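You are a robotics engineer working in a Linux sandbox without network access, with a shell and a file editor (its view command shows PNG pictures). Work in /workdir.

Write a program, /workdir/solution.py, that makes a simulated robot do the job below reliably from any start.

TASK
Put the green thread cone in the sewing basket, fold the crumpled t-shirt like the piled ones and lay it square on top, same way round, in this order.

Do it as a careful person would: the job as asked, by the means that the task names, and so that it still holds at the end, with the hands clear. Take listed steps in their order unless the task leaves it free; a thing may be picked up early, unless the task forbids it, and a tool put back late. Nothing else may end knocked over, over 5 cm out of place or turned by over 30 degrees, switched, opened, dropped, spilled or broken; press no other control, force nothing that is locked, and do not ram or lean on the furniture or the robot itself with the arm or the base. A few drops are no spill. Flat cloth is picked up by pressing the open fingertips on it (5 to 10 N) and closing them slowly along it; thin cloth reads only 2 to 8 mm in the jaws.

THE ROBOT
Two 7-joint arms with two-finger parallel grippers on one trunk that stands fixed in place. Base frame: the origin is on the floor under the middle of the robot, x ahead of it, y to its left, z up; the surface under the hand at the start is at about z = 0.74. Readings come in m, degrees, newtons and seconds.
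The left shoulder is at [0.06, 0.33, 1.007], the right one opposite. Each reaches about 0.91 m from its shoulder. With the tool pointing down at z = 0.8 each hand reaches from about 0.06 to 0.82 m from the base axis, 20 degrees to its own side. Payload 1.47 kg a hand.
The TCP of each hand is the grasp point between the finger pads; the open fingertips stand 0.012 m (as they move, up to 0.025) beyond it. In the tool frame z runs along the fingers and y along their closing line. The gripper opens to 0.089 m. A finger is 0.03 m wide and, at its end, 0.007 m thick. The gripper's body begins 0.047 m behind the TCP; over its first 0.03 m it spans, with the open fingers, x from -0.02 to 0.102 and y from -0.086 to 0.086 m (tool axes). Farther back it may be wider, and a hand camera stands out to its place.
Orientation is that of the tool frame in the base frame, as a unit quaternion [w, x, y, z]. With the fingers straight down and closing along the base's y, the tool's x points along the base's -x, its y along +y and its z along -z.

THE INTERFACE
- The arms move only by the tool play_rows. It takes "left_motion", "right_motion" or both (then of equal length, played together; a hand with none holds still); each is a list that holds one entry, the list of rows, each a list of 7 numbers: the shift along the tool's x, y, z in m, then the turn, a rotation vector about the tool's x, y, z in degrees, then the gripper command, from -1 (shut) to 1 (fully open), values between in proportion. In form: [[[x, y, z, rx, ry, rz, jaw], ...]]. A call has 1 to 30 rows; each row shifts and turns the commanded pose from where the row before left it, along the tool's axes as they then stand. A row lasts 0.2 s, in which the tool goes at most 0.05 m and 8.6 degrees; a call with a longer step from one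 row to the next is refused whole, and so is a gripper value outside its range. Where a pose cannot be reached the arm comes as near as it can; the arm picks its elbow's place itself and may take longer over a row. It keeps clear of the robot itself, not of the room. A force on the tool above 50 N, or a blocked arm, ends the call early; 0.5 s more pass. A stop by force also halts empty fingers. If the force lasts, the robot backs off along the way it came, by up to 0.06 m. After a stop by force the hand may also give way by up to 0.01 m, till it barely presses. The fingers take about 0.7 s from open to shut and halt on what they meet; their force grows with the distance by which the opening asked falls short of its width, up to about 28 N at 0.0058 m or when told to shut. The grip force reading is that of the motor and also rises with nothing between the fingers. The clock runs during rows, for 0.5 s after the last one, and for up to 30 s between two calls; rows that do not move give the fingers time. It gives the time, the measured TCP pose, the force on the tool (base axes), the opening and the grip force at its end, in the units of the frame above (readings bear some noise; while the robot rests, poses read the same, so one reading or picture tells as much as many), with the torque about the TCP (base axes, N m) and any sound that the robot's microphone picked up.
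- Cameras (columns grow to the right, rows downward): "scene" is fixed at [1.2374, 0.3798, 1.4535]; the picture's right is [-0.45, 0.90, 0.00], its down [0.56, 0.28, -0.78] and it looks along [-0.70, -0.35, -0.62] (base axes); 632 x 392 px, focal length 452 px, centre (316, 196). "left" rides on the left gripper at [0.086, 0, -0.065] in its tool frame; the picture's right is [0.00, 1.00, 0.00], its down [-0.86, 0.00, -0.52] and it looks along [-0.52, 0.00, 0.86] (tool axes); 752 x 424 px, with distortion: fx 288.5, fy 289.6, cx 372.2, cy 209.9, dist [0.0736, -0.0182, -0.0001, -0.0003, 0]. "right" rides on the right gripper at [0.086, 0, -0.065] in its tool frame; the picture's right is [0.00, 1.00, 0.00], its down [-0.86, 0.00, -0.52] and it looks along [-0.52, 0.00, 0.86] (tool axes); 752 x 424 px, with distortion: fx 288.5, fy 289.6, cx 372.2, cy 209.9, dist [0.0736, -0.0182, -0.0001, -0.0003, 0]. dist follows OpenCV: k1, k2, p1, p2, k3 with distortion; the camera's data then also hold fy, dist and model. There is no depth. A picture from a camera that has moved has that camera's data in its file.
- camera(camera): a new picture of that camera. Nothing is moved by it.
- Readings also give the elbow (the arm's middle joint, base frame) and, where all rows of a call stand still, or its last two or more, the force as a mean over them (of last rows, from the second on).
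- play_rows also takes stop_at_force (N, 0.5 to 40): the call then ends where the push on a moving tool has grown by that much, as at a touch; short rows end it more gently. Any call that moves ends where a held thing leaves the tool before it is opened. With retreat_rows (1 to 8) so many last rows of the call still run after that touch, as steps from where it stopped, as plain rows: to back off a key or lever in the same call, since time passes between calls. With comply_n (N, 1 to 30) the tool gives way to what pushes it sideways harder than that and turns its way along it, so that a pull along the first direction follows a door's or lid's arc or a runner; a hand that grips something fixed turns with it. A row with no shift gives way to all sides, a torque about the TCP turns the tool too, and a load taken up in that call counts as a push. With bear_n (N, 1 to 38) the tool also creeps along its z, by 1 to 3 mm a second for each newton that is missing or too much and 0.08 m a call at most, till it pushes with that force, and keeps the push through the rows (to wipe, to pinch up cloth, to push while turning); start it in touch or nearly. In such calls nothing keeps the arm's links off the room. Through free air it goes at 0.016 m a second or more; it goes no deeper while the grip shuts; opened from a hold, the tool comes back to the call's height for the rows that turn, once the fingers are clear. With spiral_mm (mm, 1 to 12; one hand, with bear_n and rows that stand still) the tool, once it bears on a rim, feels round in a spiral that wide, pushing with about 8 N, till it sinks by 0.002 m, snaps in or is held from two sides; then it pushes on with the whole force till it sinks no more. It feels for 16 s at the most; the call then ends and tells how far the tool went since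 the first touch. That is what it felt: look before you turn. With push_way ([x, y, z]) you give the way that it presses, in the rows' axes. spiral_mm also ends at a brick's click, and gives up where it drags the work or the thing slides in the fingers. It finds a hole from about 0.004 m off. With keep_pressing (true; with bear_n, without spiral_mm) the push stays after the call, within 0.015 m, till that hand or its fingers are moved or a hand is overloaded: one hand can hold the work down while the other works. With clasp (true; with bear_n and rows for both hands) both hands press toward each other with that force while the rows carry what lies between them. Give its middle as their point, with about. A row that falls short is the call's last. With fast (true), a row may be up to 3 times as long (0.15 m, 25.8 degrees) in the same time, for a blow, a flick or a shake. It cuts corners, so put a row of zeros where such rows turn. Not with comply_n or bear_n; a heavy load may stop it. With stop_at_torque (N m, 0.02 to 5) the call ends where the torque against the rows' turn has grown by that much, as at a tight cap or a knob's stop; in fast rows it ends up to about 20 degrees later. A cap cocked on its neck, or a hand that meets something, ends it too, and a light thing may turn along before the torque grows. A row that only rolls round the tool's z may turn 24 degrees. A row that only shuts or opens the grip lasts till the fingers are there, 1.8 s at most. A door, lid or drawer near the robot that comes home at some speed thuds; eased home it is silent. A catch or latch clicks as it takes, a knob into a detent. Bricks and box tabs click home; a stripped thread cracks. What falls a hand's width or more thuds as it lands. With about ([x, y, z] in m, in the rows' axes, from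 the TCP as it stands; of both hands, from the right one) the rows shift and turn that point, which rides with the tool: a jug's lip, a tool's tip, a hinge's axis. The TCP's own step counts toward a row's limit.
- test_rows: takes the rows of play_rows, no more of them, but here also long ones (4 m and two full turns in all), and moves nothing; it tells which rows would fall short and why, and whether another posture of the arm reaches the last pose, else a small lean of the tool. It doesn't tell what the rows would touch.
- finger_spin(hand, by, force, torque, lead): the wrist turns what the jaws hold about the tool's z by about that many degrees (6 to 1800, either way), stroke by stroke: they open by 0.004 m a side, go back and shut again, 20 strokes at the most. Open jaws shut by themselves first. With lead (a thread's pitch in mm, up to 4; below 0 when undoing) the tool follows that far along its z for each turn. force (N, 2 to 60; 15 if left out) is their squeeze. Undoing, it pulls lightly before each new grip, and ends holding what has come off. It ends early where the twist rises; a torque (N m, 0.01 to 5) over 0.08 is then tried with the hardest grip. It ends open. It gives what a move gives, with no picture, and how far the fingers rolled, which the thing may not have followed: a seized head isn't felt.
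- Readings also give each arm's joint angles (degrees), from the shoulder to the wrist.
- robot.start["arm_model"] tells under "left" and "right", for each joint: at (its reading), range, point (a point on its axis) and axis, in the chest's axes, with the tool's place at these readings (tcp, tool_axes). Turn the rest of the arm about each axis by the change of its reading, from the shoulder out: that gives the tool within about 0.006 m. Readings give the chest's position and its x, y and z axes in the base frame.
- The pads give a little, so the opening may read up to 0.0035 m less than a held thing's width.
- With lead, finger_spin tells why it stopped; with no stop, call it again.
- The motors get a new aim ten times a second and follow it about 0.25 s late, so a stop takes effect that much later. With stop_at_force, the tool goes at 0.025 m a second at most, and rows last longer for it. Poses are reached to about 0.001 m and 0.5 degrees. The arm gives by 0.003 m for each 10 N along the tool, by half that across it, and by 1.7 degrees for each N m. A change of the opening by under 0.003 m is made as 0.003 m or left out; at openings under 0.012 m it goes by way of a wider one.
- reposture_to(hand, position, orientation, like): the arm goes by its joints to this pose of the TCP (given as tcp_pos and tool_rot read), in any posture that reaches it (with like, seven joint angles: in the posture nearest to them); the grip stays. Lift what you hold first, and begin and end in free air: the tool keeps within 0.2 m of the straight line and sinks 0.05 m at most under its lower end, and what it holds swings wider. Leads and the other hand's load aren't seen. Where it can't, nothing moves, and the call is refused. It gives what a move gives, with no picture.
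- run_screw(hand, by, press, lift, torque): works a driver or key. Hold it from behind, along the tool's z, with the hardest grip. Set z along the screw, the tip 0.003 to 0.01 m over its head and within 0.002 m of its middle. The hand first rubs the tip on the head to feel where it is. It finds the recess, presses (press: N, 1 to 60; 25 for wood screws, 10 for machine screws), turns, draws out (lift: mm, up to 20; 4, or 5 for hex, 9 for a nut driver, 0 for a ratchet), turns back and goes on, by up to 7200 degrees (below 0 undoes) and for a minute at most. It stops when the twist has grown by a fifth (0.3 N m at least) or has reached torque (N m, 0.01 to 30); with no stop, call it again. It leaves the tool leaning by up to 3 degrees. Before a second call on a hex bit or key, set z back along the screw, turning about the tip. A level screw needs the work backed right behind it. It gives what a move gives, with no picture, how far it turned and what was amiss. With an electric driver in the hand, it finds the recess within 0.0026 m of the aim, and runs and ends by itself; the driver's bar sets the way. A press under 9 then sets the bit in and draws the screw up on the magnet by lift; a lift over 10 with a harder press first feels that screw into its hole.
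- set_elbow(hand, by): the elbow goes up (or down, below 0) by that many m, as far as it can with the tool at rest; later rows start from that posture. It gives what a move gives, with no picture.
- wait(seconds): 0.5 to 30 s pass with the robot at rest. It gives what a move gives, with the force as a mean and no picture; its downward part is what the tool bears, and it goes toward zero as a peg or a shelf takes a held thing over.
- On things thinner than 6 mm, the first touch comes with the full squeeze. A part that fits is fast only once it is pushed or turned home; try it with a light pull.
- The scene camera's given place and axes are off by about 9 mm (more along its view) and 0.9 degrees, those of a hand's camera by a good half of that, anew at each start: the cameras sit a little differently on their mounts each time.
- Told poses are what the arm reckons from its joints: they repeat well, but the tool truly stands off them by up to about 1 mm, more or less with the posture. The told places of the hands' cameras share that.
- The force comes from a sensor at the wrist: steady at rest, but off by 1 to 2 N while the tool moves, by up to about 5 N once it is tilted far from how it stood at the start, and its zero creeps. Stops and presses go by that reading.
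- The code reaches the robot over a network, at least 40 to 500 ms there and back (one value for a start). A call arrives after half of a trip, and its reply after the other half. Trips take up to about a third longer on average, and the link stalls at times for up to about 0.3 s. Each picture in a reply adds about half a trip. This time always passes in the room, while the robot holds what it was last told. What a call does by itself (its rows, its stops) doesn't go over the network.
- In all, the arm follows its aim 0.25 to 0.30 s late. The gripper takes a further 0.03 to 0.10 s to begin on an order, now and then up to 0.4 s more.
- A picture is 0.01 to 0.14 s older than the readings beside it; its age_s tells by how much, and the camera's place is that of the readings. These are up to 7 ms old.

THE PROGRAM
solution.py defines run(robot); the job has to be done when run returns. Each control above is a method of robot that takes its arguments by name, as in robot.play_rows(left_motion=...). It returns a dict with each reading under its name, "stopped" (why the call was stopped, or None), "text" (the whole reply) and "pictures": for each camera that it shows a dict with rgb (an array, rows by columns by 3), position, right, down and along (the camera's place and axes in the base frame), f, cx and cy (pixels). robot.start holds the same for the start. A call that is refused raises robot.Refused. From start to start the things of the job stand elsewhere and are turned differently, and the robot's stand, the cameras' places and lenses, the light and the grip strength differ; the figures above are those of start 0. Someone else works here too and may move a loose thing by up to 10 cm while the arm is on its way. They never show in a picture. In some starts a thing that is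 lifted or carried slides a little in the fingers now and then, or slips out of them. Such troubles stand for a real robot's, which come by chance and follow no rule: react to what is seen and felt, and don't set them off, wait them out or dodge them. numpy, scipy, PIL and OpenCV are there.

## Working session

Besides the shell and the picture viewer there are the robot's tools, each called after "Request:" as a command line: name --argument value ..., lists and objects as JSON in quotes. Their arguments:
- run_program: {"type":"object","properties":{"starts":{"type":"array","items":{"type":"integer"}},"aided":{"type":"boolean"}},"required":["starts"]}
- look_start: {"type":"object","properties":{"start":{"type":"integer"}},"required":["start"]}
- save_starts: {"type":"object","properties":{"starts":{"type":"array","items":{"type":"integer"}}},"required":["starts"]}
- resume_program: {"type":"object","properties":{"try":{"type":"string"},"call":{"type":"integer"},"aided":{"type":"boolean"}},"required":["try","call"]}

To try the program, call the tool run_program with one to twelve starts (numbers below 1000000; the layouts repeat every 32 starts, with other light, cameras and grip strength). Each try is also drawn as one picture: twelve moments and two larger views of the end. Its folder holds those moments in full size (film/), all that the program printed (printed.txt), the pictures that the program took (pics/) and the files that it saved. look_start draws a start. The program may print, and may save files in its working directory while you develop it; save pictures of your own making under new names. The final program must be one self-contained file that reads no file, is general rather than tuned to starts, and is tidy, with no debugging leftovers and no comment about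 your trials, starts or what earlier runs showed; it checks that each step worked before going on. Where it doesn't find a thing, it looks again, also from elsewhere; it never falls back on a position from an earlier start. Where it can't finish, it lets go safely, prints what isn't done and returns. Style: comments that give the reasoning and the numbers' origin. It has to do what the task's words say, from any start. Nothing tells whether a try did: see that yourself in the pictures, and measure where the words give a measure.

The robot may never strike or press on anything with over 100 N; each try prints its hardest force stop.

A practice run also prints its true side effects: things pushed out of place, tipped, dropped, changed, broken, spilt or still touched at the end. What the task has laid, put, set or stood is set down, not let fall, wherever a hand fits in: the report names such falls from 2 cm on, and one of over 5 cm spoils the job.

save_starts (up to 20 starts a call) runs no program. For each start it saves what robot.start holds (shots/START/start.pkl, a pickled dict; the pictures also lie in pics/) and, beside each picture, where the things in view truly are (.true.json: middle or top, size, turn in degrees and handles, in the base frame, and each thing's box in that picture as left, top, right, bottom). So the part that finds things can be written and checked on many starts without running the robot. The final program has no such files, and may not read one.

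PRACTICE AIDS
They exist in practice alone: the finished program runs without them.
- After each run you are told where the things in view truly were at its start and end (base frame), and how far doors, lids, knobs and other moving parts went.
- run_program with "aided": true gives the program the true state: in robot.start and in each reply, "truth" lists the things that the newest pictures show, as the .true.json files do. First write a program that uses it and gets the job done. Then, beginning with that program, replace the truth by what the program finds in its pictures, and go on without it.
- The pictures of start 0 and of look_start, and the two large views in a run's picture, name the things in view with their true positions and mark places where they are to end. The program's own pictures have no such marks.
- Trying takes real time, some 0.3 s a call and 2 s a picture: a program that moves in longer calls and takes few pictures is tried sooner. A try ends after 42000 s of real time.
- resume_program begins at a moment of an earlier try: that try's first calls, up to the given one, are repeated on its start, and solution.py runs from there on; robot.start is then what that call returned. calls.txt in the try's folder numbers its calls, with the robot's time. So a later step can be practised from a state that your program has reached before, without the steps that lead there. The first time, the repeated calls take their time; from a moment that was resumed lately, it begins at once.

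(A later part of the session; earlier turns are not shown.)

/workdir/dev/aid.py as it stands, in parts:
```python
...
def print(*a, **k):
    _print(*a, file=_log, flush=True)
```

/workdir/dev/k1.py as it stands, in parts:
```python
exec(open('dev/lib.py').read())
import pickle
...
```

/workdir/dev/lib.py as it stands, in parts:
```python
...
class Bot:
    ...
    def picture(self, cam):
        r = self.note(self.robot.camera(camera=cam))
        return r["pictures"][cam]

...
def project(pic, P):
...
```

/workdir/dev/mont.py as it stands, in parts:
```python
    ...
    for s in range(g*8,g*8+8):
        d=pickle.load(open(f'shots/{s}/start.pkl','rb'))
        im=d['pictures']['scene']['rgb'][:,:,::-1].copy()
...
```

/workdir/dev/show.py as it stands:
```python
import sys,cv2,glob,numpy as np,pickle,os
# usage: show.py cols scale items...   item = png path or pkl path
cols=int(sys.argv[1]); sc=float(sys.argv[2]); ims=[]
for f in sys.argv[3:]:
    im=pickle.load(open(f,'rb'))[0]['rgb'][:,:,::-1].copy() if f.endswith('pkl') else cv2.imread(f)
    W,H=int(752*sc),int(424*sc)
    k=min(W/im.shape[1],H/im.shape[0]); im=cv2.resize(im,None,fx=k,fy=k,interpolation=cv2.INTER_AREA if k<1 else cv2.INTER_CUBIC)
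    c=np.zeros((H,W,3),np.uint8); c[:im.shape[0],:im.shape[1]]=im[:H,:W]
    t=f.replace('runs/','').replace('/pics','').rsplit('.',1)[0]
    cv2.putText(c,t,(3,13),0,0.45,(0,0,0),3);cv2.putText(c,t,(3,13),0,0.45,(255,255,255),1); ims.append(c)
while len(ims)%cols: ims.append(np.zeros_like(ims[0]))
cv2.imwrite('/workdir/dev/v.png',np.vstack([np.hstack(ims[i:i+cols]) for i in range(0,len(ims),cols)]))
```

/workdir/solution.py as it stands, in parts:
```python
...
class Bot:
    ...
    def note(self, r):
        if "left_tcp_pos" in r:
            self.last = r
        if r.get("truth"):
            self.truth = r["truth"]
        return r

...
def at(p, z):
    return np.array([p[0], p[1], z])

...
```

View /workdir/dev/v.png

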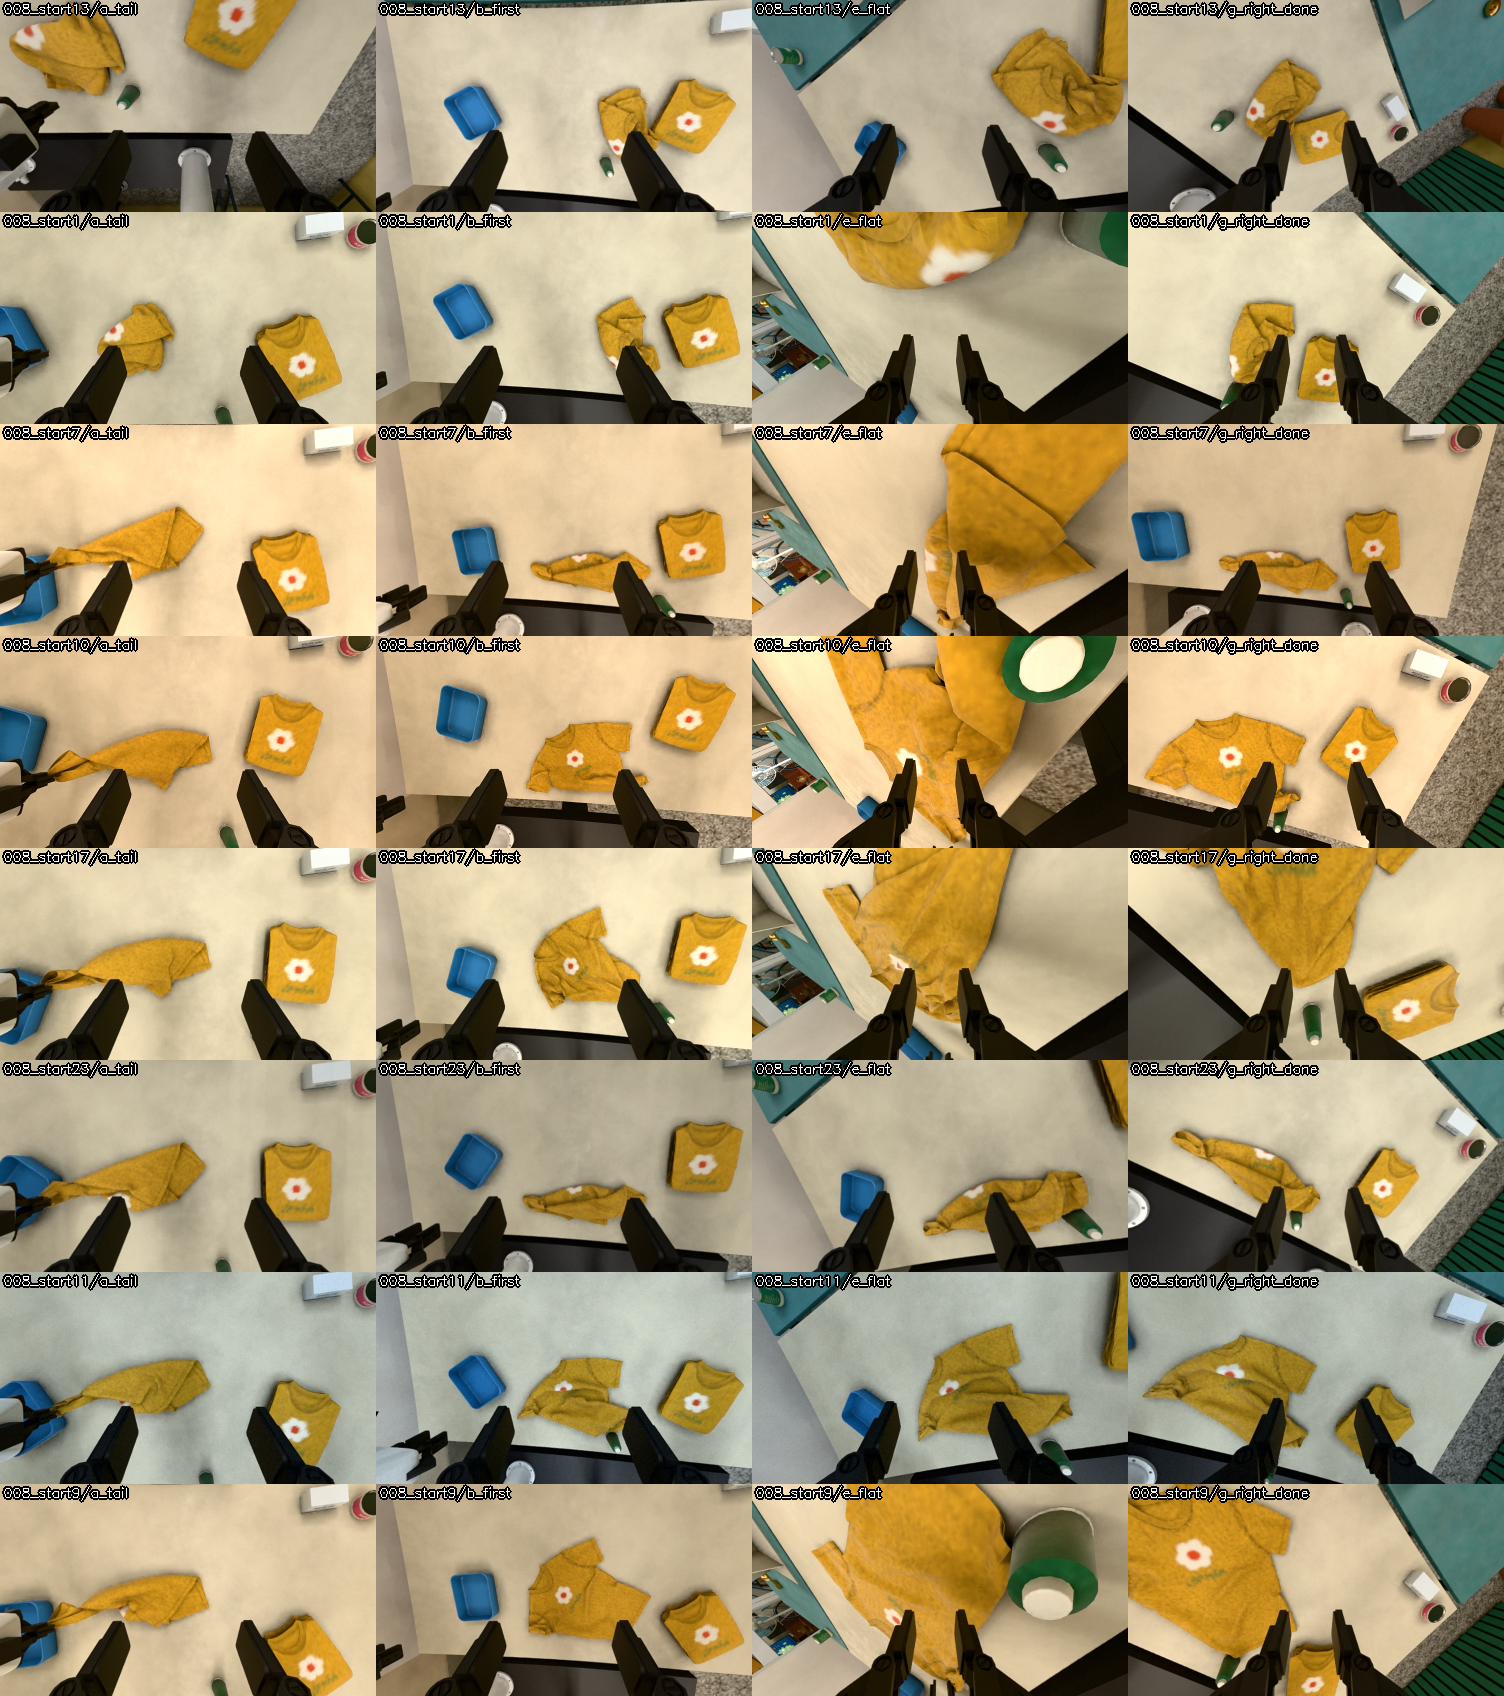

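```bash
cd /workdir; cat > dev/o1.py <<'E'
exec(open('dev/lib.py').read())
import pickle, json
RES=0.004
xs=np.arange(1.25,0.0,-RES); ys=np.arange(1.1,-1.0,-RES)
X,Y=np.meshgrid(xs,ys,indexing='ij')
def ortho(pic,z=0.74):
    uv=project(pic,np.stack([X.ravel(),Y.ravel(),np.full(X.size,z)],1)).reshape(*X.shape,2).astype(np.float32)
    im=cv2.remap(pic['rgb'],uv[...,0],uv[...,1],cv2.INTER_LINEAR)
    return im
ims=[]
for s in range(32):
    d=pickle.load(open(f'shots/{s}/start.pkl','rb'))
    o=ortho(d['pictures']['scene'])
    for c in ('left','right'):
        h=ortho(d['pictures'][c]); m=h.max(2)>70
        o[m]=h[m]
    o=o[:,:,::-1].copy()
    for x in (0.2,0.4,0.6,0.8):
        r=int((1.25-x)/RES); cv2.line(o,(0,r),(o.shape[1],r),(0,0,255),1)
    for y in (-0.6,-0.3,0,0.3,0.6):
        c=int((1.1-y)/RES); cv2.line(o,(c,0),(c,o.shape[0]),(0,0,255),1)
    cv2.putText(o,str(s),(5,35),0,1.2,(255,0,255),3)
    ims.append(cv2.resize(o,None,fx=0.6,fy=0.6,interpolation=cv2.INTER_AREA))
ims+= [ims[0]*0]*3
cv2.imwrite('dev/v.png',np.vstack([np.hstack(ims[i:i+5]) for i in range(0,35,5)]))
E
python3 dev/o1.py
```

```text
(no output)
```

View /workdir/dev/v.png

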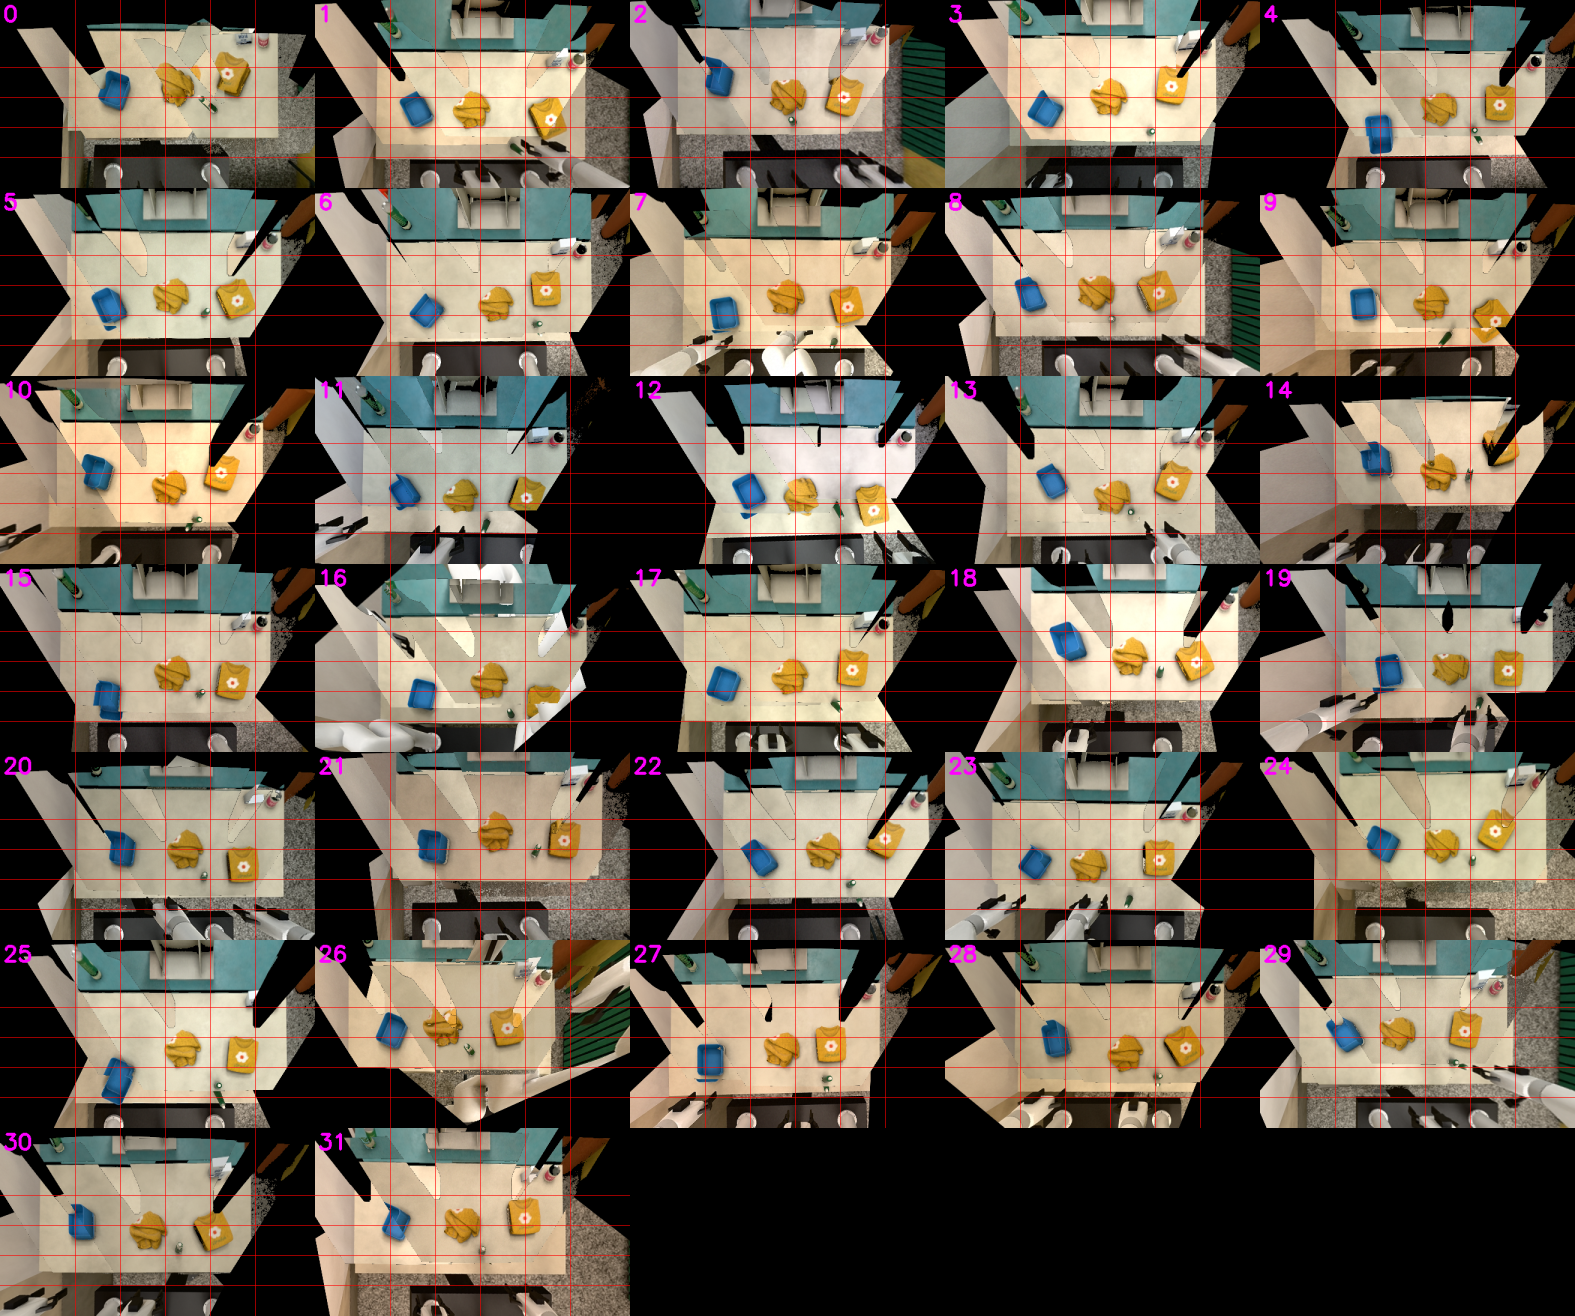

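```bash
cd /workdir; grep '^play' runs/008_start10/log.txt | cut -c1-175 | sed -n '1,13p'; python3 dev/show.py 2 1 runs/007_start13/f2.pkl runs/007_start1/f2.pkl runs/008_start9/b_first.pkl runs/008_start10/b_first.pkl
```

```text
play 22 rows t=13.2 real 4.1 None l p=[ 0.421  -0.0163  0.8807] err=0.0022 F=[ 0.  -0.1 -0.1] w=0.0401
play 4 rows t=15.6 real 26.6 None l p=[ 0.4228 -0.0166  0.781 ] err=0.0004 F=[-0.1  0.   0.2] w=0.0015
play 24 rows t=21.3 real 96.2 None l p=[0.5004 0.2504 0.8805] err=0.0008 F=[ 0.  -0.5  0. ] w=0.0015 r p=[ 0.5502 -0.0698  1.1003] err=0.0004 F=[-0.4 -0.6 -0.5] w=0.0887
play 17 rows t=27.6 real 135.1 None r p=[ 0.5639 -0.0352  0.7712] err=0.0043 F=[0.1 0.5 6.5] w=0.0047
play 10 rows t=30.6 real 80.7 None l p=[0.6906 0.2199 1.1294] err=0.0009 F=[-0.3 -2.   0. ] w=0.0015 r p=[ 0.6898 -0.1616  1.1248] err=0.0054 F=[-0.4  1.8 -1.1] w=0.0044
play 10 rows t=32.2 real 28.7 stopped in row 5 (left hand): the force on the tool changed by as much as was asked; the commanded pose now lies on the row's line, as far along 
play 14 rows t=35.8 real 70.8 None l p=[0.314  0.2234 0.7836] err=0.0045 F=[ 0.1 -4.2  0.4] w=0.0015 r p=[ 0.3136 -0.1661  0.7889] err=0.0055 F=[1.6 3.5 6.4] w=0.0044
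play 6 rows t=39.1 real 52.5 None l p=[0.3001 0.2361 0.9287] err=0.0020 F=[-0.2  0.2  0.3] w=0.0296 r p=[ 0.2983 -0.1794  0.9274] err=0.0043 F=[-0.3  0.2 -0.1] w=0.0296
play 12 rows t=42.4 real 2.3 None r p=[0.5307 0.031  1.198 ] err=0.0023 F=[-0.7 -0.4 -0.6] w=0.0887 l p=[0.4003 0.3989 1.0509] err=0.0015 F=[-0.1 -0.1 -0.2] w=0.0296
play 17 rows t=47.6 real 3.7 None l p=[ 0.3868 -0.1122  0.8157] err=0.0028 F=[-0.2  0.2  0.2] w=0.0000 r p=[ 0.3779 -0.2412  0.8154] err=0.0015 F=[-0.6  0.2  0. ] w=0.0000
play 16 rows t=52.0 real 4.0 None l p=[0.7505 0.1549 1.1994] err=0.0008 F=[-0.1  0.1  0.4] w=0.0000 r p=[ 0.7498 -0.0945  1.2008] err=0.0010 F=[-0.3 -0.3 -1.3] w=0.0000
play 6 rows t=54.0 real 2.0 None l p=[0.7504 0.185  1.2   ] err=0.0008 F=[-0.3  0.5  0.5] w=0.0000 r p=[ 0.7492 -0.125   1.2004] err=0.0009 F=[-0.4  0.  -1. ] w=0.0000
play 17 rows t=62.2 real 22.7 None l p=[0.3099 0.1792 0.775 ] err=0.0028 F=[0.  0.4 0.3] w=0.0000 r p=[ 0.3117 -0.1209  0.7743] err=0.0021 F=[-0.6 -0.1  0.1] w=0.0000
```

View /workdir/dev/v.png

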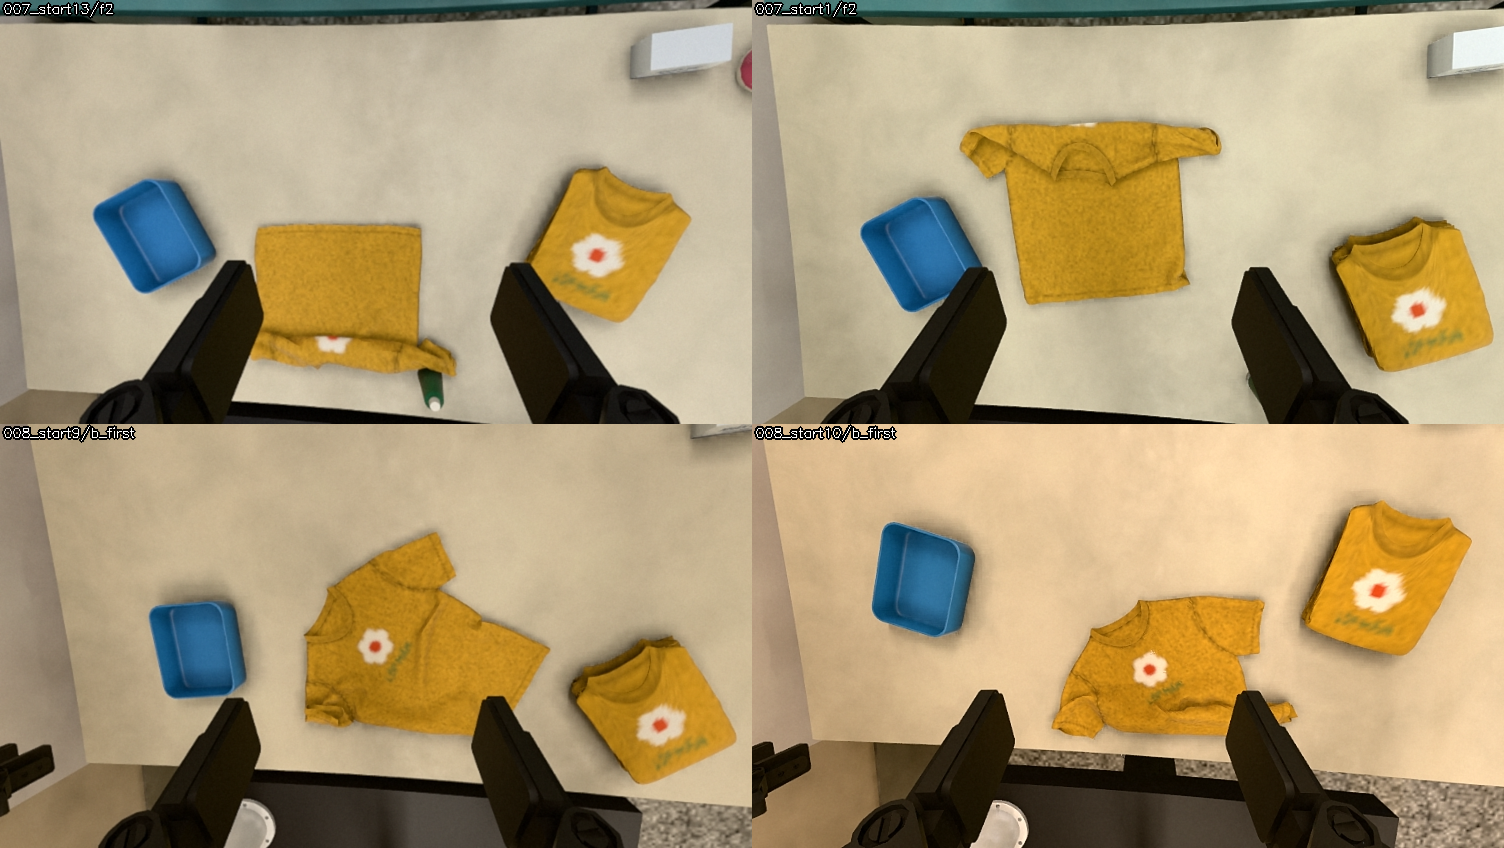

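```bash
cd /workdir; cat > dev/c1.py <<'E'
exec(open('dev/lib.py').read())
import pickle, json
out={k:[] for k in('shirt','basket','cone','table','red')}
for s in range(32):
    d=pickle.load(open(f'shots/{s}/start.pkl','rb'))
    for cam in ('left','right','scene'):
        pic=d['pictures'][cam]; t=json.load(open(f'shots/{s}/pics/000_{cam}.true.json'))['things']
        hsv=cv2.cvtColor(cv2.GaussianBlur(pic['rgb'],(0,0),0.8),cv2.COLOR_RGB2HSV_FULL).astype(float); hsv[...,0]*=360/256
        def samp(P):
            u,v=project(pic,np.array(P))[0]
            if 3<u<hsv.shape[1]-3 and 3<v<hsv.shape[0]-3: 
                c=np.median(hsv[int(v)-1:int(v)+2,int(u)-1:int(u)+2].reshape(-1,3),0)
                return c
        for th in t:
            k={'yellow t-shirt':'shirt','sewing basket':'basket','green thread cone':'cone'}.get(th['name'])
            if k and 'box' in th:
                c=samp(th['centre'])
                if c is not None and c[2]>30: out[k].append(c)
                if k=='basket':
                    c=samp(np.array(th['centre'])+[0.0,-0.18,-0.025])
                    if c is not None and c[2]>90: out['table'].append(c)
        m=((hsv[...,0]<18)|(hsv[...,0]>345))&(hsv[...,1]>140)&(hsv[...,2]>150)
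        if m.sum()>10: out['red'].append(np.median(hsv[m],0))
for k,v in out.items(): print(k,len(v),'\n',np.round(np.percentile(v,[0,3,10,50,90,97,100],axis=0).T))
E
python3 dev/c1.py
```

```text
shirt 96 
 [[ 31.  36.  38.  39.  42.  44.  45.]
 [ 38. 169. 184. 204. 224. 230. 239.]
 [118. 139. 156. 187. 231. 242. 251.]]
basket 69 
 [[202. 202. 204. 207. 208. 211. 212.]
 [120. 141. 162. 185. 202. 211. 220.]
 [126. 133. 136. 154. 186. 193. 204.]]
cone 62 
 [[ 39.  42.  52. 110. 136. 143. 149.]
 [ 10.  28.  40. 134. 179. 194. 222.]
 [ 47.  51.  55.  75. 171. 224. 250.]]
table 87 
 [[ 31.  33.  35.  39.  47.  65.  90.]
 [ 10.  24.  37.  51.  71.  83.  87.]
 [160. 181. 188. 216. 246. 254. 255.]]
red 92 
 [[ 11.  11.  13.  14.  15.  17. 353.]
 [148. 156. 163. 181. 200. 211. 221.]
 [157. 165. 179. 207. 238. 246. 249.]]
```

```bash
cd /workdir; mkdir -p src; cat > src/a_core.py <<'E'
"""Put the thread cone in the basket, then spread, fold and pile the t-shirt."""
import itertools

import cv2
import numpy as np
from scipy.optimize import least_squares
from scipy.spatial.transform import Rotation

HANDS = ("left", "right")
SIDE = {"left": 1.0, "right": -1.0}
OTHER = {"left": "right", "right": "left"}
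SHOULDER = {h: np.array([0.06, 0.33 * SIDE[h], 1.007]) for h in HANDS}
OPEN = 0.089          # widest opening of the jaws
TIP = 0.025           # fingertips beyond the TCP at openings under about 0.05 m
# The arm, from robot.start["arm_model"]: the wrist centre lies 0.247 m behind
# the TCP and 0.076 m to the side of the tool's axis. Stretched out it is
# 0.649 m from the shoulder, folded up 0.14 m; a margin is kept at both ends.
WRIST_BACK, WRIST_SIDE, SPAN_MIN, SPAN_MAX = 0.247, 0.076, 0.21, 0.625


class Trouble(Exception):
    """A step did not work out; the caller may look again and retry."""


# ------------------------------------------------------------------ geometry

def unit(v):
    v = np.asarray(v, float)
    return v / max(np.linalg.norm(v), 1e-9)


def perp(v):
    """v turned a quarter turn to the left."""
    return np.array([-v[1], v[0]])


def heading(v):
    return np.degrees(np.arctan2(v[1], v[0]))


def direction(degrees):
    return np.array([np.cos(np.radians(degrees)), np.sin(np.radians(degrees))])


def dist(a, b):
    return float(np.linalg.norm(np.subtract(a, b)))


def wrap(degrees):
    return (degrees + 180.0) % 360.0 - 180.0


# A pose is seven numbers: the point between the fingertips (x, y, z), the lean
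# of the fingers from straight down toward +x and +y and the yaw (degrees), and
# the opening. At yaw 180 the jaws close along y and the camera is on the far
# side; that is also the middle of the last joint's range.
XY, Z, LEAN, YAW, GAP = slice(0, 2), 2, slice(3, 5), 5, 6


def pose(xy, z, yaw, lean=(0.0, 0.0), gap=0.0):
    return np.array([xy[0], xy[1], z, lean[0], lean[1], yaw, gap], float)


def changed(s, xy=None, z=None, yaw=None, lean=None, gap=None):
    s = s.copy()
    for part, value in ((XY, xy), (Z, z), (YAW, yaw), (LEAN, lean), (GAP, gap)):
        if value is not None:
            s[part] = value
    return s


def tilt(lean):
    return cv2.Rodrigues(np.radians([lean[1], -lean[0], 0.0]))[0]


def axes(s):
    """The tool's axes as columns."""
    c, n = direction(s[YAW])
    return tilt(s[LEAN]) @ np.array([[-c, -n, 0.0], [-n, c, 0.0], [0.0, 0.0, -1.0]])


def tcp(s):
    return s[:3] - TIP * axes(s)[:, 2]


def backed(s, by):
    """The pose drawn back along the fingers."""
    s = s.copy()
    s[:3] -= by * axes(s)[:, 2]
    return s


def azimuth(hand, s):
    """The way that the arm points, seen from above."""
    return heading((backed(s, WRIST_BACK)[:3] - SHOULDER[hand])[:2])


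def span(hand, s):
    """Distance from the shoulder to the wrist centre."""
    along = axes(s)[:, 2]
    w = s[:3] - (TIP + WRIST_BACK) * along - SHOULDER[hand]
    ahead = w @ along
    return float(np.hypot(ahead, np.linalg.norm(w - ahead * along) - WRIST_SIDE))


def reachable(hand, s):
    return SPAN_MIN <= span(hand, s) <= SPAN_MAX


def within_reach(hand, s):
    """The pose, its fingers leant away from (or toward) the shoulder as far as the reach asks."""
    out = unit(s[XY] - SHOULDER[hand][:2])
    sign = 1.0 if span(hand, s) > SPAN_MAX else -1.0
    for extra in np.arange(0.0, 80.0, 2.0):
        t = changed(s, lean=s[LEAN] + sign * extra * out)
        if reachable(hand, t):
            return t
    raise Trouble("a place is out of the %s arm's reach" % hand)


def yaw_strain(hand, s):
    """Roughly the last joint's angle; it ends at 175 degrees either way."""
    return abs(s[YAW] - 180.0 - azimuth(hand, s))


def yaws_closing_along(hand, xy, way):
    """The yaws, nearest to the middle of the range first, at which the jaws close along way."""
    middle = 180.0 + heading(np.asarray(xy) - SHOULDER[hand][:2])
    first = middle + wrap(2 * (heading(way) - 90.0 - middle)) / 2
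    second = first + (180.0 if first < middle else -180.0)
    return [yaw for yaw in (first, second) if abs(yaw - middle) < 155.0]


def finger_drop(s):
    """How far the lowest corner of a finger (0.03 m wide, 0.007 m thick) is under the pose's point."""
    R = axes(s)
    return 0.015 * abs(R[2, 0]) + (s[GAP] / 2 + 0.007) * abs(R[2, 1])


def hand_points(s):
    """Corners of the gripper's body and of its camera, from the data sheet."""
    half = 0.05 + s[GAP] * 0.4
    corners = [(x, y, -0.047) for x in (-0.02, 0.03) for y in (-half, half)]
    corners += [(0.102, y, z) for y in (-0.022, 0.022) for z in (-0.047, -0.085)]
    return tcp(s) + np.array(corners) @ axes(s).T


def hand_gap(a, b):
    """Free space between two hands, each taken as a chain of balls."""
    balls = np.array([(0, 0, 0.01, 0.022), (0, 0, -0.03, 0.03), (0, 0.04, -0.07, 0.032), (0, -0.04, -0.07, 0.032),
                      (0.085, 0, -0.068, 0.03), (0.06, 0, -0.12, 0.025), (0, 0, -0.12, 0.055),
                      (0, 0, -0.18, 0.055), (0, 0, -0.25, 0.065)])
    pa, pb = (tcp(s) + balls[:, :3] @ axes(s).T for s in (a, b))
    apart = np.linalg.norm(pa[:, None] - pb[None], axis=2)
    return float((apart - balls[:, 3][:, None] - balls[:, 3][None]).min())


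# -------------------------------------------------------------------- motion

class Arms:
    """Moves the hands through poses and keeps track of what was commanded."""

    def __init__(self, robot):
        self.robot = robot
        self.reading = robot.start
        self.at = {}
        for hand in HANDS:
            self.at[hand] = self.measured(hand, self.width(hand) if self.width(hand) > 0.012 else 0.0)

    def width(self, hand):
        return self.reading[hand + "_gripper_width"]

    def force(self, hand):
        return np.array(self.reading[hand + "_force"], float)

    def holds(self, hand):
        """Empty jaws read 0.0000 m when shut, the thinnest hold of cloth 0.0015 m."""
        return self.at[hand][GAP] == 0.0 and self.width(hand) > 0.0006

    def measured(self, hand, gap):
        w, x, y, z = self.reading[hand + "_tool_rot"]
        R = Rotation.from_quat([x, y, z, w]).as_matrix()
        along = R[:, 2]
        lean = unit(along[:2]) * np.degrees(np.arctan2(np.hypot(*along[:2]), -along[2]))
        tip = np.array(self.reading[hand + "_tcp_pos"]) + TIP * along
        s = pose(tip, tip[2], heading(-(tilt(lean).T @ R)[:2, 0]), lean, gap)
        # Of the yaws that differ by whole turns, the last joint tells the true one.
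        near = 180.0 + azimuth(hand, s) + SIDE[hand] * self.reading[hand + "_joint angles"][6]
        s[YAW] = near + wrap(s[YAW] - near)
        return s

    def picture(self, camera):
        self.reading = self.robot.camera(camera=camera)
        return dict(self.reading["pictures"][camera])

    def steps(self, paths, step, turn):
        """Poses for each row; both hands pass their waypoints together."""
        rows = {h: [self.at[h]] for h in paths}
        for goals in zip(*paths.values()):
            moves = {h: goal - rows[h][-1] for h, goal in zip(paths, goals)}
            count = 1
            for move in moves.values():
                angle = np.hypot(np.linalg.norm(move[LEAN]), move[YAW]) + 0.3 * np.linalg.norm(move[LEAN])
                length = np.linalg.norm(move[:3]) + TIP * np.radians(np.linalg.norm(move[LEAN]))
                count = max(count, int(np.ceil(max(length / step, angle / turn) - 1e-6)))
            for hand, move in moves.items():
                first = rows[hand][-1]
                rows[hand] += [first + move * k / count for k in range(1, count + 1)]
        return rows

    @staticmethod
    def encode(poses):
        rows = []
        for a, b in zip(poses, poses[1:]):
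            R = axes(a)
            spin = np.degrees(Rotation.from_matrix(R.T @ axes(b)).as_rotvec())
            jaw = np.clip(2 * b[GAP] / OPEN - 1, -1, 1)
            rows.append([float(v) for v in (*(R.T @ (tcp(b) - tcp(a))), *spin, jaw)])
        return [rows]

    def feasible(self, **paths):
        """Whether the hands stay apart on these paths and the robot finds no fault with them."""
        rows = self.steps(paths, 0.05, 20.0)
        count = len(next(iter(rows.values())))
        both = [rows.get(h, [self.at[h]] * count) for h in HANDS]
        if min(hand_gap(a, b) for a, b in list(zip(*both))[1:]) < 0.008:
            return False
        rows = self.steps(paths, 0.3, 45.0)
        try:
            reply = self.robot.test_rows(**{h + "_motion": self.encode(r[:31]) for h, r in rows.items()})
        except self.robot.Refused:
            return False
        return "short" not in reply["text"]

    def move(self, step=0.045, turn=8.0, touch=None, **paths):
        """Play the paths. With touch (N) a contact ends the move, and True is returned."""
        rows = self.steps(paths, step, turn)
        count = len(next(iter(rows.values()))) - 1
        options = {"stop_at_force": touch} if touch else {}
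        for first in range(0, count, 30):
            part = {h: r[first:first + 31] for h, r in rows.items()}
            self.reading = self.robot.play_rows(**{h + "_motion": self.encode(r) for h, r in part.items()}, **options)
            stopped = self.reading["stopped"]
            short = "out of reach" in self.reading["text"]
            for hand, poses in part.items():
                gap = poses[-1][GAP]
                if stopped or short:
                    gap = min(poses, key=lambda s: dist(tcp(s), self.reading[hand + "_tcp_pos"]))[GAP]
                self.at[hand] = self.measured(hand, gap) if stopped or short else poses[-1]
            if stopped and touch and "as much as was asked" in stopped:
                return True
            if stopped:
                raise Trouble(stopped)
            if short and any(dist(self.at[h][:3], p[-1][:3]) > 0.008 for h, p in part.items()):
                raise Trouble("an arm fell short of its goal")
        return False

    def reset(self, hand, s):
        """Go to a pose by the joints, into the plain posture: elbow up, wrist untwisted."""
        x, y, z, w = Rotation.from_matrix(axes(s)).as_quat()
        like = [-SIDE[hand] * azimuth(hand, s), -10.0, 0.0, 115.0, 0.0, 70.0,
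                SIDE[hand] * (s[YAW] - 180.0 - azimuth(hand, s))]
        self.reading = self.robot.reposture_to(hand=hand, position=[float(v) for v in tcp(s)],
                                               orientation=[float(v) for v in (w, x, y, z)],
                                               like=[float(v) for v in like])
        gap = self.at[hand][GAP]
        self.at[hand] = self.measured(hand, gap) if self.reading["stopped"] else changed(s, gap=gap)
E
cat > src/b_see.py <<'E'


# -------------------------------------------------------------------- seeing

CELL = 0.002          # side of a cell in the maps of the table; about a pixel from 0.55 m up
ORIGIN = np.array([0.08, -1.05])
SHAPE = (560, 1050)   # cells along x and along y: everything that the arms can get near

# Hue (degrees), least saturation and least brightness (of 255). In pictures
# under all lights the shirts had hue 31-45 and saturation over 165, the table
# saturation under 90.
YELLOW, BLUE, GREEN, RED = (28, 56, 128, 45), (192, 225, 95, 50), (95, 165, 80, 22), (-15, 22, 125, 110)


def to_cell(xy):
    """OpenCV's (column, row) of a place in the maps."""
    return ((np.asarray(xy) - ORIGIN) / CELL)[..., ::-1]


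def to_place(cell):
    return np.asarray(cell, float)[..., ::-1] * CELL + ORIGIN


def filled(*polygons):
    mask = np.zeros(SHAPE, np.uint8)
    for polygon in polygons:
        cv2.fillPoly(mask, [np.round(to_cell(polygon) * 8).astype(np.int32)], 1, shift=3)
    return mask > 0


def morph(mask, operation, radius):
    size = 2 * int(round(radius / CELL)) + 1
    disc = cv2.getStructuringElement(cv2.MORPH_ELLIPSE, (size, size))
    return cv2.morphologyEx(mask.astype(np.uint8), operation, disc) > 0


def outlines(mask, least_area):
    """Outer outlines in the base frame, the largest first, each running anticlockwise seen from above."""
    found = cv2.findContours(mask.astype(np.uint8), cv2.RETR_EXTERNAL, cv2.CHAIN_APPROX_NONE)[0]
    found = [to_place(c[:, 0]) for c in found if cv2.contourArea(c) * CELL ** 2 >= least_area]
    found = [c if cv2.contourArea(c.astype(np.float32), True) > 0 else c[::-1] for c in found]
    return sorted(found, key=area, reverse=True)


def area(polygon):
    return cv2.contourArea(np.asarray(polygon, np.float32))


def middle(polygon):
    m = cv2.moments(np.asarray(polygon, np.float32))
    return np.array([m["m10"], m["m01"]]) / m["m00"]


def depth_in(polygon, xy):
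    """Distance from a place to the polygon's edge; below zero outside."""
    return cv2.pointPolygonTest(np.asarray(polygon, np.float32), (float(xy[0]), float(xy[1])), True)


def box_around(polygon):
    """Middle, way of the long side, length and width of the smallest box round a polygon."""
    centre, (a, b), angle = cv2.minAreaRect(np.asarray(polygon, np.float32) * 1000)
    way = direction(angle if a >= b else angle + 90)
    return np.array(centre) / 1000, way, max(a, b) / 1000, min(a, b) / 1000


def rectangle(centre, way, length, width):
    return np.array([centre + i * way * length / 2 + j * perp(way) * width / 2
                     for i, j in ((1, 1), (-1, 1), (-1, -1), (1, -1))])


def coloured(rgb, colour):
    low, high, saturation, brightness = colour
    hsv = cv2.cvtColor(rgb, cv2.COLOR_RGB2HSV_FULL)
    hue = (hsv[..., 0] * (360 / 256) - low) % 360
    return (hue <= high - low) & (hsv[..., 1] >= saturation) & (hsv[..., 2] >= brightness)


class View:
    """A picture with its camera. fix is the camera's shift and turn on its mount, in its own axes."""

    def __init__(self, picture, fix=np.zeros(6)):
        self.picture = picture
        self.rgb = cv2.GaussianBlur(np.ascontiguousarray(picture["rgb"]), (0, 0), 0.7)
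        self.K = np.array([[picture["f"], 0, picture["cx"]], [0, picture.get("fy", picture["f"]), picture["cy"]],
                           [0, 0, 1.0]])
        self.lens = np.array(picture.get("dist", np.zeros(5)), float)
        self.mount(fix)

    def mount(self, fix):
        told = np.array([self.picture[k] for k in ("right", "down", "along")], float).T
        self.position = np.array(self.picture["position"], float) + told @ fix[:3]
        self.axes = told @ cv2.Rodrigues(np.array(fix[3:], float))[0]

    def pixels(self, points):
        local = (np.asarray(points, float) - self.position) @ self.axes
        ahead = local[..., 2]
        x, y = (local[..., i] / np.maximum(ahead, 1e-3) for i in (0, 1))
        r2 = x * x + y * y
        k1, k2, p1, p2, k3 = self.lens
        gain = 1 + r2 * (k1 + r2 * (k2 + r2 * k3))
        u = self.K[0, 0] * (x * gain + 2 * p1 * x * y + p2 * (r2 + 2 * x * x)) + self.K[0, 2]
        v = self.K[1, 1] * (y * gain + p1 * (r2 + 2 * y * y) + 2 * p2 * x * y) + self.K[1, 2]
        # Far outside the picture the lens formula folds back on itself.
        return np.where((r2 < 3.0)[..., None], np.stack([u, v], -1), -1000.0)

    def rays(self, pixels):
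        flat = cv2.undistortPoints(np.asarray(pixels, float).reshape(-1, 1, 2), self.K, self.lens)[:, 0]
        return np.c_[flat, np.ones(len(flat))] @ self.axes.T

    def places(self, pixels, z):
        """Where the pixels' rays meet the level z."""
        rays = self.rays(pixels)
        return self.position[:2] + rays[:, :2] * ((z - self.position[2]) / np.minimum(rays[:, 2:], -1e-3))

    def map(self, z):
        """The picture laid on the level z, black where the camera doesn't see."""
        rows, columns = np.mgrid[:SHAPE[0], :SHAPE[1]]
        points = np.stack([rows * CELL + ORIGIN[0], columns * CELL + ORIGIN[1], np.full(SHAPE, z)], -1)
        return cv2.remap(self.rgb, self.pixels(points).astype(np.float32), None, cv2.INTER_LINEAR)

    def blobs(self, colour, least):
        """The pixels of each patch of a colour."""
        count, labels, stats, _ = cv2.connectedComponentsWithStats(coloured(self.rgb, colour).astype(np.uint8))
        return [np.argwhere(labels == k)[:, ::-1].astype(float) for k in range(1, count) if stats[k, 4] >= least]

    def spot(self, colour, near, within):
        """The middle pixel of the largest patch of a colour within so many m of a point, or None."""
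        aim = self.pixels(near)
        reach = within * self.K[0, 0] / dist(near, self.position)
        close = [b for b in self.blobs(colour, 8) if dist(b.mean(0), aim) < reach]
        return max(close, key=len).mean(0) if close else None


def merged(views, z):
    """One map from several views: the first that shows a cell, and not a black finger, gives it."""
    result = np.zeros(SHAPE + (3,), np.uint8)
    for view in reversed(views):
        rgb = view.map(z)
        dark = (rgb.max(2) < 70) & ~coloured(rgb, GREEN)
        take = ~morph(dark, cv2.MORPH_DILATE, 0.006) | (result.max(2) == 0)
        result[take] = rgb[take]
    return result


def find_table(rgb):
    """Outline of the table top: the largest smooth, pale and bright patch."""
    hsv = cv2.cvtColor(rgb, cv2.COLOR_RGB2HSV_FULL)
    things = morph(coloured(rgb, YELLOW) | coloured(rgb, BLUE), cv2.MORPH_OPEN, 0.02)
    ring = morph(things, cv2.MORPH_DILATE, 0.07) & (hsv[..., 1] < 105) & (hsv[..., 2] > 110)
    if ring.sum() < 100:
        return None
    level = np.median(hsv[..., 2][ring])
    grey = hsv[..., 2].astype(np.float32)
    rough = cv2.blur(np.abs(grey - cv2.blur(grey, (5, 5))), (3, 3))
    top = morph((hsv[..., 1] < 110) & (grey > 0.72 * level) & (rough < 0.035 * level), cv2.MORPH_OPEN, 0.012)
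    found = outlines(top, 0.1)
    return cv2.convexHull(found[0].astype(np.float32))[:, 0].astype(float) if found else None
E
cat > dev/aid.py <<'E'


# ---- development only
import pickle, time, sys
STARTS = __STARTS__
def which(robot):
    return min(STARTS, key=lambda s: np.linalg.norm(np.array(STARTS[s]) - robot.start['left_tcp_pos']))
_log = open('log.txt', 'a')
def log(*a):
    print(*a, file=_log, flush=True)
class Spy:
    def __init__(self, robot):
        self.r = robot; self.start = robot.start; self.Refused = robot.Refused; self.truth = robot.start.get('truth'); self.n = 0; self.k = 0
    def __getattr__(self, name):
        f = getattr(self.r, name)
        def call(**k):
            t0 = time.time(); self.n += 1
            try:
                r = f(**k)
            except self.r.Refused as e:
                log(self.n, name, 'REFUSED', e); raise
            if r.get('truth'): self.truth = r['truth']
            fr = sys._getframe(1)
            while fr.f_code.co_name in ('move', 'picture', 'feasible', 'reset', 'view', '<dictcomp>', '<listcomp>', '<genexpr>'): fr = fr.f_back
            tag = '%d %s %s:%d' % (self.n, name[:4], fr.f_code.co_name, fr.f_lineno)
            if name == 'test_rows':
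                log(tag, r['text'][:300].replace('\n', ' | '))
            elif name == 'camera':
                self.k += 1
                fn = '%03d_%s' % (self.n, fr.f_code.co_name)
                pickle.dump((r['pictures'][k['camera']], self.truth, {a: b for a, b in r.items() if a != 'pictures'}), open(fn + '.pkl', 'wb'))
                log(tag, k['camera'], [(t['own_corners'], t['neck'], t['lies_open']) for t in self.truth or [] if t['name'] == 'yellow t-shirt'])
            else:
                hs = [h for h in HANDS if h + '_motion' in k or k.get('hand') == h]
                log(tag, 't=%.1f r=%.0f' % (r['time'], time.time() - t0), *['%s%s F%s w%.4f j%s' % (h[0], np.round(r[h + '_tcp_pos'], 3), np.round(r[h + '_force'], 1), r[h + '_gripper_width'], np.round(r[h + '_joint angles']).astype(int)) for h in hs],
                    *['\n   !! ' + l[:200] for l in r['text'].splitlines() if 'out of reach' in l or 'stopped' in l or 'sound' in l or 'heard' in l])
            return r
        return call
    def thing(self, name):
        return [t for t in self.truth if t['name'] == name]
    def corners(self):
        return np.array(self.thing('yellow t-shirt')[0]['own_corners'])
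E
python3 - <<'E'
import pickle
T={s:pickle.load(open(f'/workdir/shots/{s}/start.pkl','rb'))['left_tcp_pos'] for s in range(32)}
s=open('/workdir/dev/aid.py').read().replace('__STARTS__',repr(T)); open('/workdir/dev/aid.py','w').write(s)
E
cat > dev/t6.py <<'E'
def run(robot):
    robot = Spy(robot)
    a = Arms(robot)
    log(a.at)
    for h in HANDS:
        a.reset(h, pose((0.45, 0.24 * SIDE[h] - 0.04), 1.2, 180, (22, 0)))
    a.move(**{h: [changed(a.at[h], gap=OPEN)] for h in HANDS})
    a.picture('left'); a.picture('right')
    a.move(**{h: [within_reach(h, changed(a.at[h], xy=(0.58, 0.16 * SIDE[h] - 0.1)))] for h in HANDS})
    a.picture('left'); a.picture('right')
    log(a.feasible(left=[pose((0.95, 0), 0.9, 180)]))
    log(a.feasible(left=[pose((0.5, 0.2), 0.9, 180)]))
    log(robot.r.test_rows(left_motion=a.encode([a.at['left'], pose((0.5, -0.2), 1.2, 180)])))
E
cat src/a_core.py src/b_see.py dev/aid.py dev/t6.py > solution.py
```

```text
(no output)
```

Request:
run_program --starts '[0,22,26,16]'

```text
start 0: the program ran to its end; ended at 12 s after 11 calls; force stops 0; side effects: none; picture: runs/009_start0/film.png
truly, at the start (base frame, m): green thread cone middle [0.522, -0.333, 0.783], turned -23.0 degrees; tee basket top [0.62, 0.317, 0.744], turned -110.0 degrees; yellow t-shirt middle [0.658, -0.097, 0.764], its own corners (two of the hem, then the upper outer ends) [[0.654, -0.067, 0.741], [0.64, -0.088, 0.741], [0.677, -0.148, 0.741], [0.579, -0.073, 0.747]], the middle of its top edge [0.719, -0.103, 0.75], 24% lying open; sewing basket middle [0.62, 0.317, 0.765], turned -110.0 degrees
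truly, at the end (base frame, m): green thread cone middle [0.522, -0.333, 0.783], turned -23.0 degrees; tee basket top [0.62, 0.317, 0.744], turned -110.0 degrees; yellow t-shirt middle [0.658, -0.097, 0.764], its own corners (two of the hem, then the upper outer ends) [[0.654, -0.067, 0.741], [0.64, -0.088, 0.741], [0.677, -0.148, 0.741], [0.579, -0.073, 0.747]], the middle of its top edge [0.719, -0.103, 0.75], 24% lying open

start 22: the program ran to its end; ended at 14 s after 11 calls; force stops 0; side effects: none; picture: runs/009_start22/film.png
truly, at the start (base frame, m): green thread cone middle [0.371, -0.363, 0.783], turned 166.0 degrees; tee basket top [0.534, 0.207, 0.744], turned -54.0 degrees; yellow t-shirt middle [0.589, -0.208, 0.764], its own corners (two of the hem, then the upper outer ends) [[0.582, -0.178, 0.741], [0.57, -0.2, 0.741], [0.612, -0.257, 0.741], [0.508, -0.19, 0.747]], the middle of its top edge [0.65, -0.209, 0.75], 23% lying open; sewing basket middle [0.534, 0.207, 0.765], turned -54.0 degrees
truly, at the end (base frame, m): green thread cone middle [0.371, -0.363, 0.783], turned 166.0 degrees; tee basket top [0.534, 0.207, 0.744], turned -54.0 degrees; yellow t-shirt middle [0.589, -0.208, 0.764], its own corners (two of the hem, then the upper outer ends) [[0.582, -0.178, 0.741], [0.57, -0.2, 0.741], [0.612, -0.257, 0.741], [0.508, -0.19, 0.747]], the middle of its top edge [0.65, -0.209, 0.75], 23% lying open

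start 26: the program ran to its end; ended at 13 s after 11 calls; force stops 0; side effects: none; picture: runs/009_start26/film.png
truly, at the start (base frame, m): green thread cone middle [0.507, 0.058, 0.783], turned -56.0 degrees; tee basket top [0.624, 0.577, 0.744], turned -112.0 degrees; yellow t-shirt middle [0.664, 0.219, 0.764], its own corners (two of the hem, then the upper outer ends) [[0.645, 0.243, 0.741], [0.643, 0.218, 0.741], [0.705, 0.183, 0.741], [0.583, 0.201, 0.747]], the middle of its top edge [0.719, 0.243, 0.75], 23% lying open; folded yellow t-shirt middle [0.657, -0.168, 0.771], turned -79.0 degrees; folded yellow t-shirt middle [0.671, -0.167, 0.75], turned -81.0 degrees; sewing basket middle [0.624, 0.577, 0.765], turned -112.0 degrees
truly, at the end (base frame, m): green thread cone middle [0.507, 0.058, 0.783], turned -56.0 degrees; tee basket top [0.624, 0.577, 0.744], turned -112.0 degrees; yellow t-shirt middle [0.664, 0.219, 0.764], its own corners (two of the hem, then the upper outer ends) [[0.645, 0.243, 0.741], [0.643, 0.218, 0.741], [0.705, 0.183, 0.741], [0.583, 0.201, 0.747]], the middle of its top edge [0.719, 0.243, 0.75], 23% lying open

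start 16: the program ran to its end; ended at 11 s after 11 calls; force stops 0; side effects: none; picture: runs/009_start16/film.png
truly, at the start (base frame, m): green thread cone middle [0.245, -0.208, 0.783], turned -107.0 degrees; tee basket top [0.373, 0.369, 0.744], turned -104.0 degrees; yellow t-shirt middle [0.48, -0.08, 0.764], its own corners (two of the hem, then the upper outer ends) [[0.464, -0.053, 0.741], [0.459, -0.078, 0.741], [0.515, -0.121, 0.741], [0.397, -0.086, 0.747]], the middle of its top edge [0.538, -0.063, 0.75], 23% lying open; sewing basket middle [0.373, 0.369, 0.765], turned -104.0 degrees; folded yellow t-shirt middle [0.334, -0.401, 0.771], turned -92.0 degrees; folded yellow t-shirt middle [0.345, -0.412, 0.75], turned -94.0 degrees
truly, at the end (base frame, m): green thread cone middle [0.245, -0.208, 0.783], turned -107.0 degrees; tee basket top [0.373, 0.369, 0.744], turned -104.0 degrees; yellow t-shirt middle [0.48, -0.08, 0.764], its own corners (two of the hem, then the upper outer ends) [[0.464, -0.053, 0.741], [0.459, -0.078, 0.741], [0.515, -0.121, 0.741], [0.397, -0.086, 0.747]], the middle of its top edge [0.538, -0.063, 0.75], 23% lying open
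```

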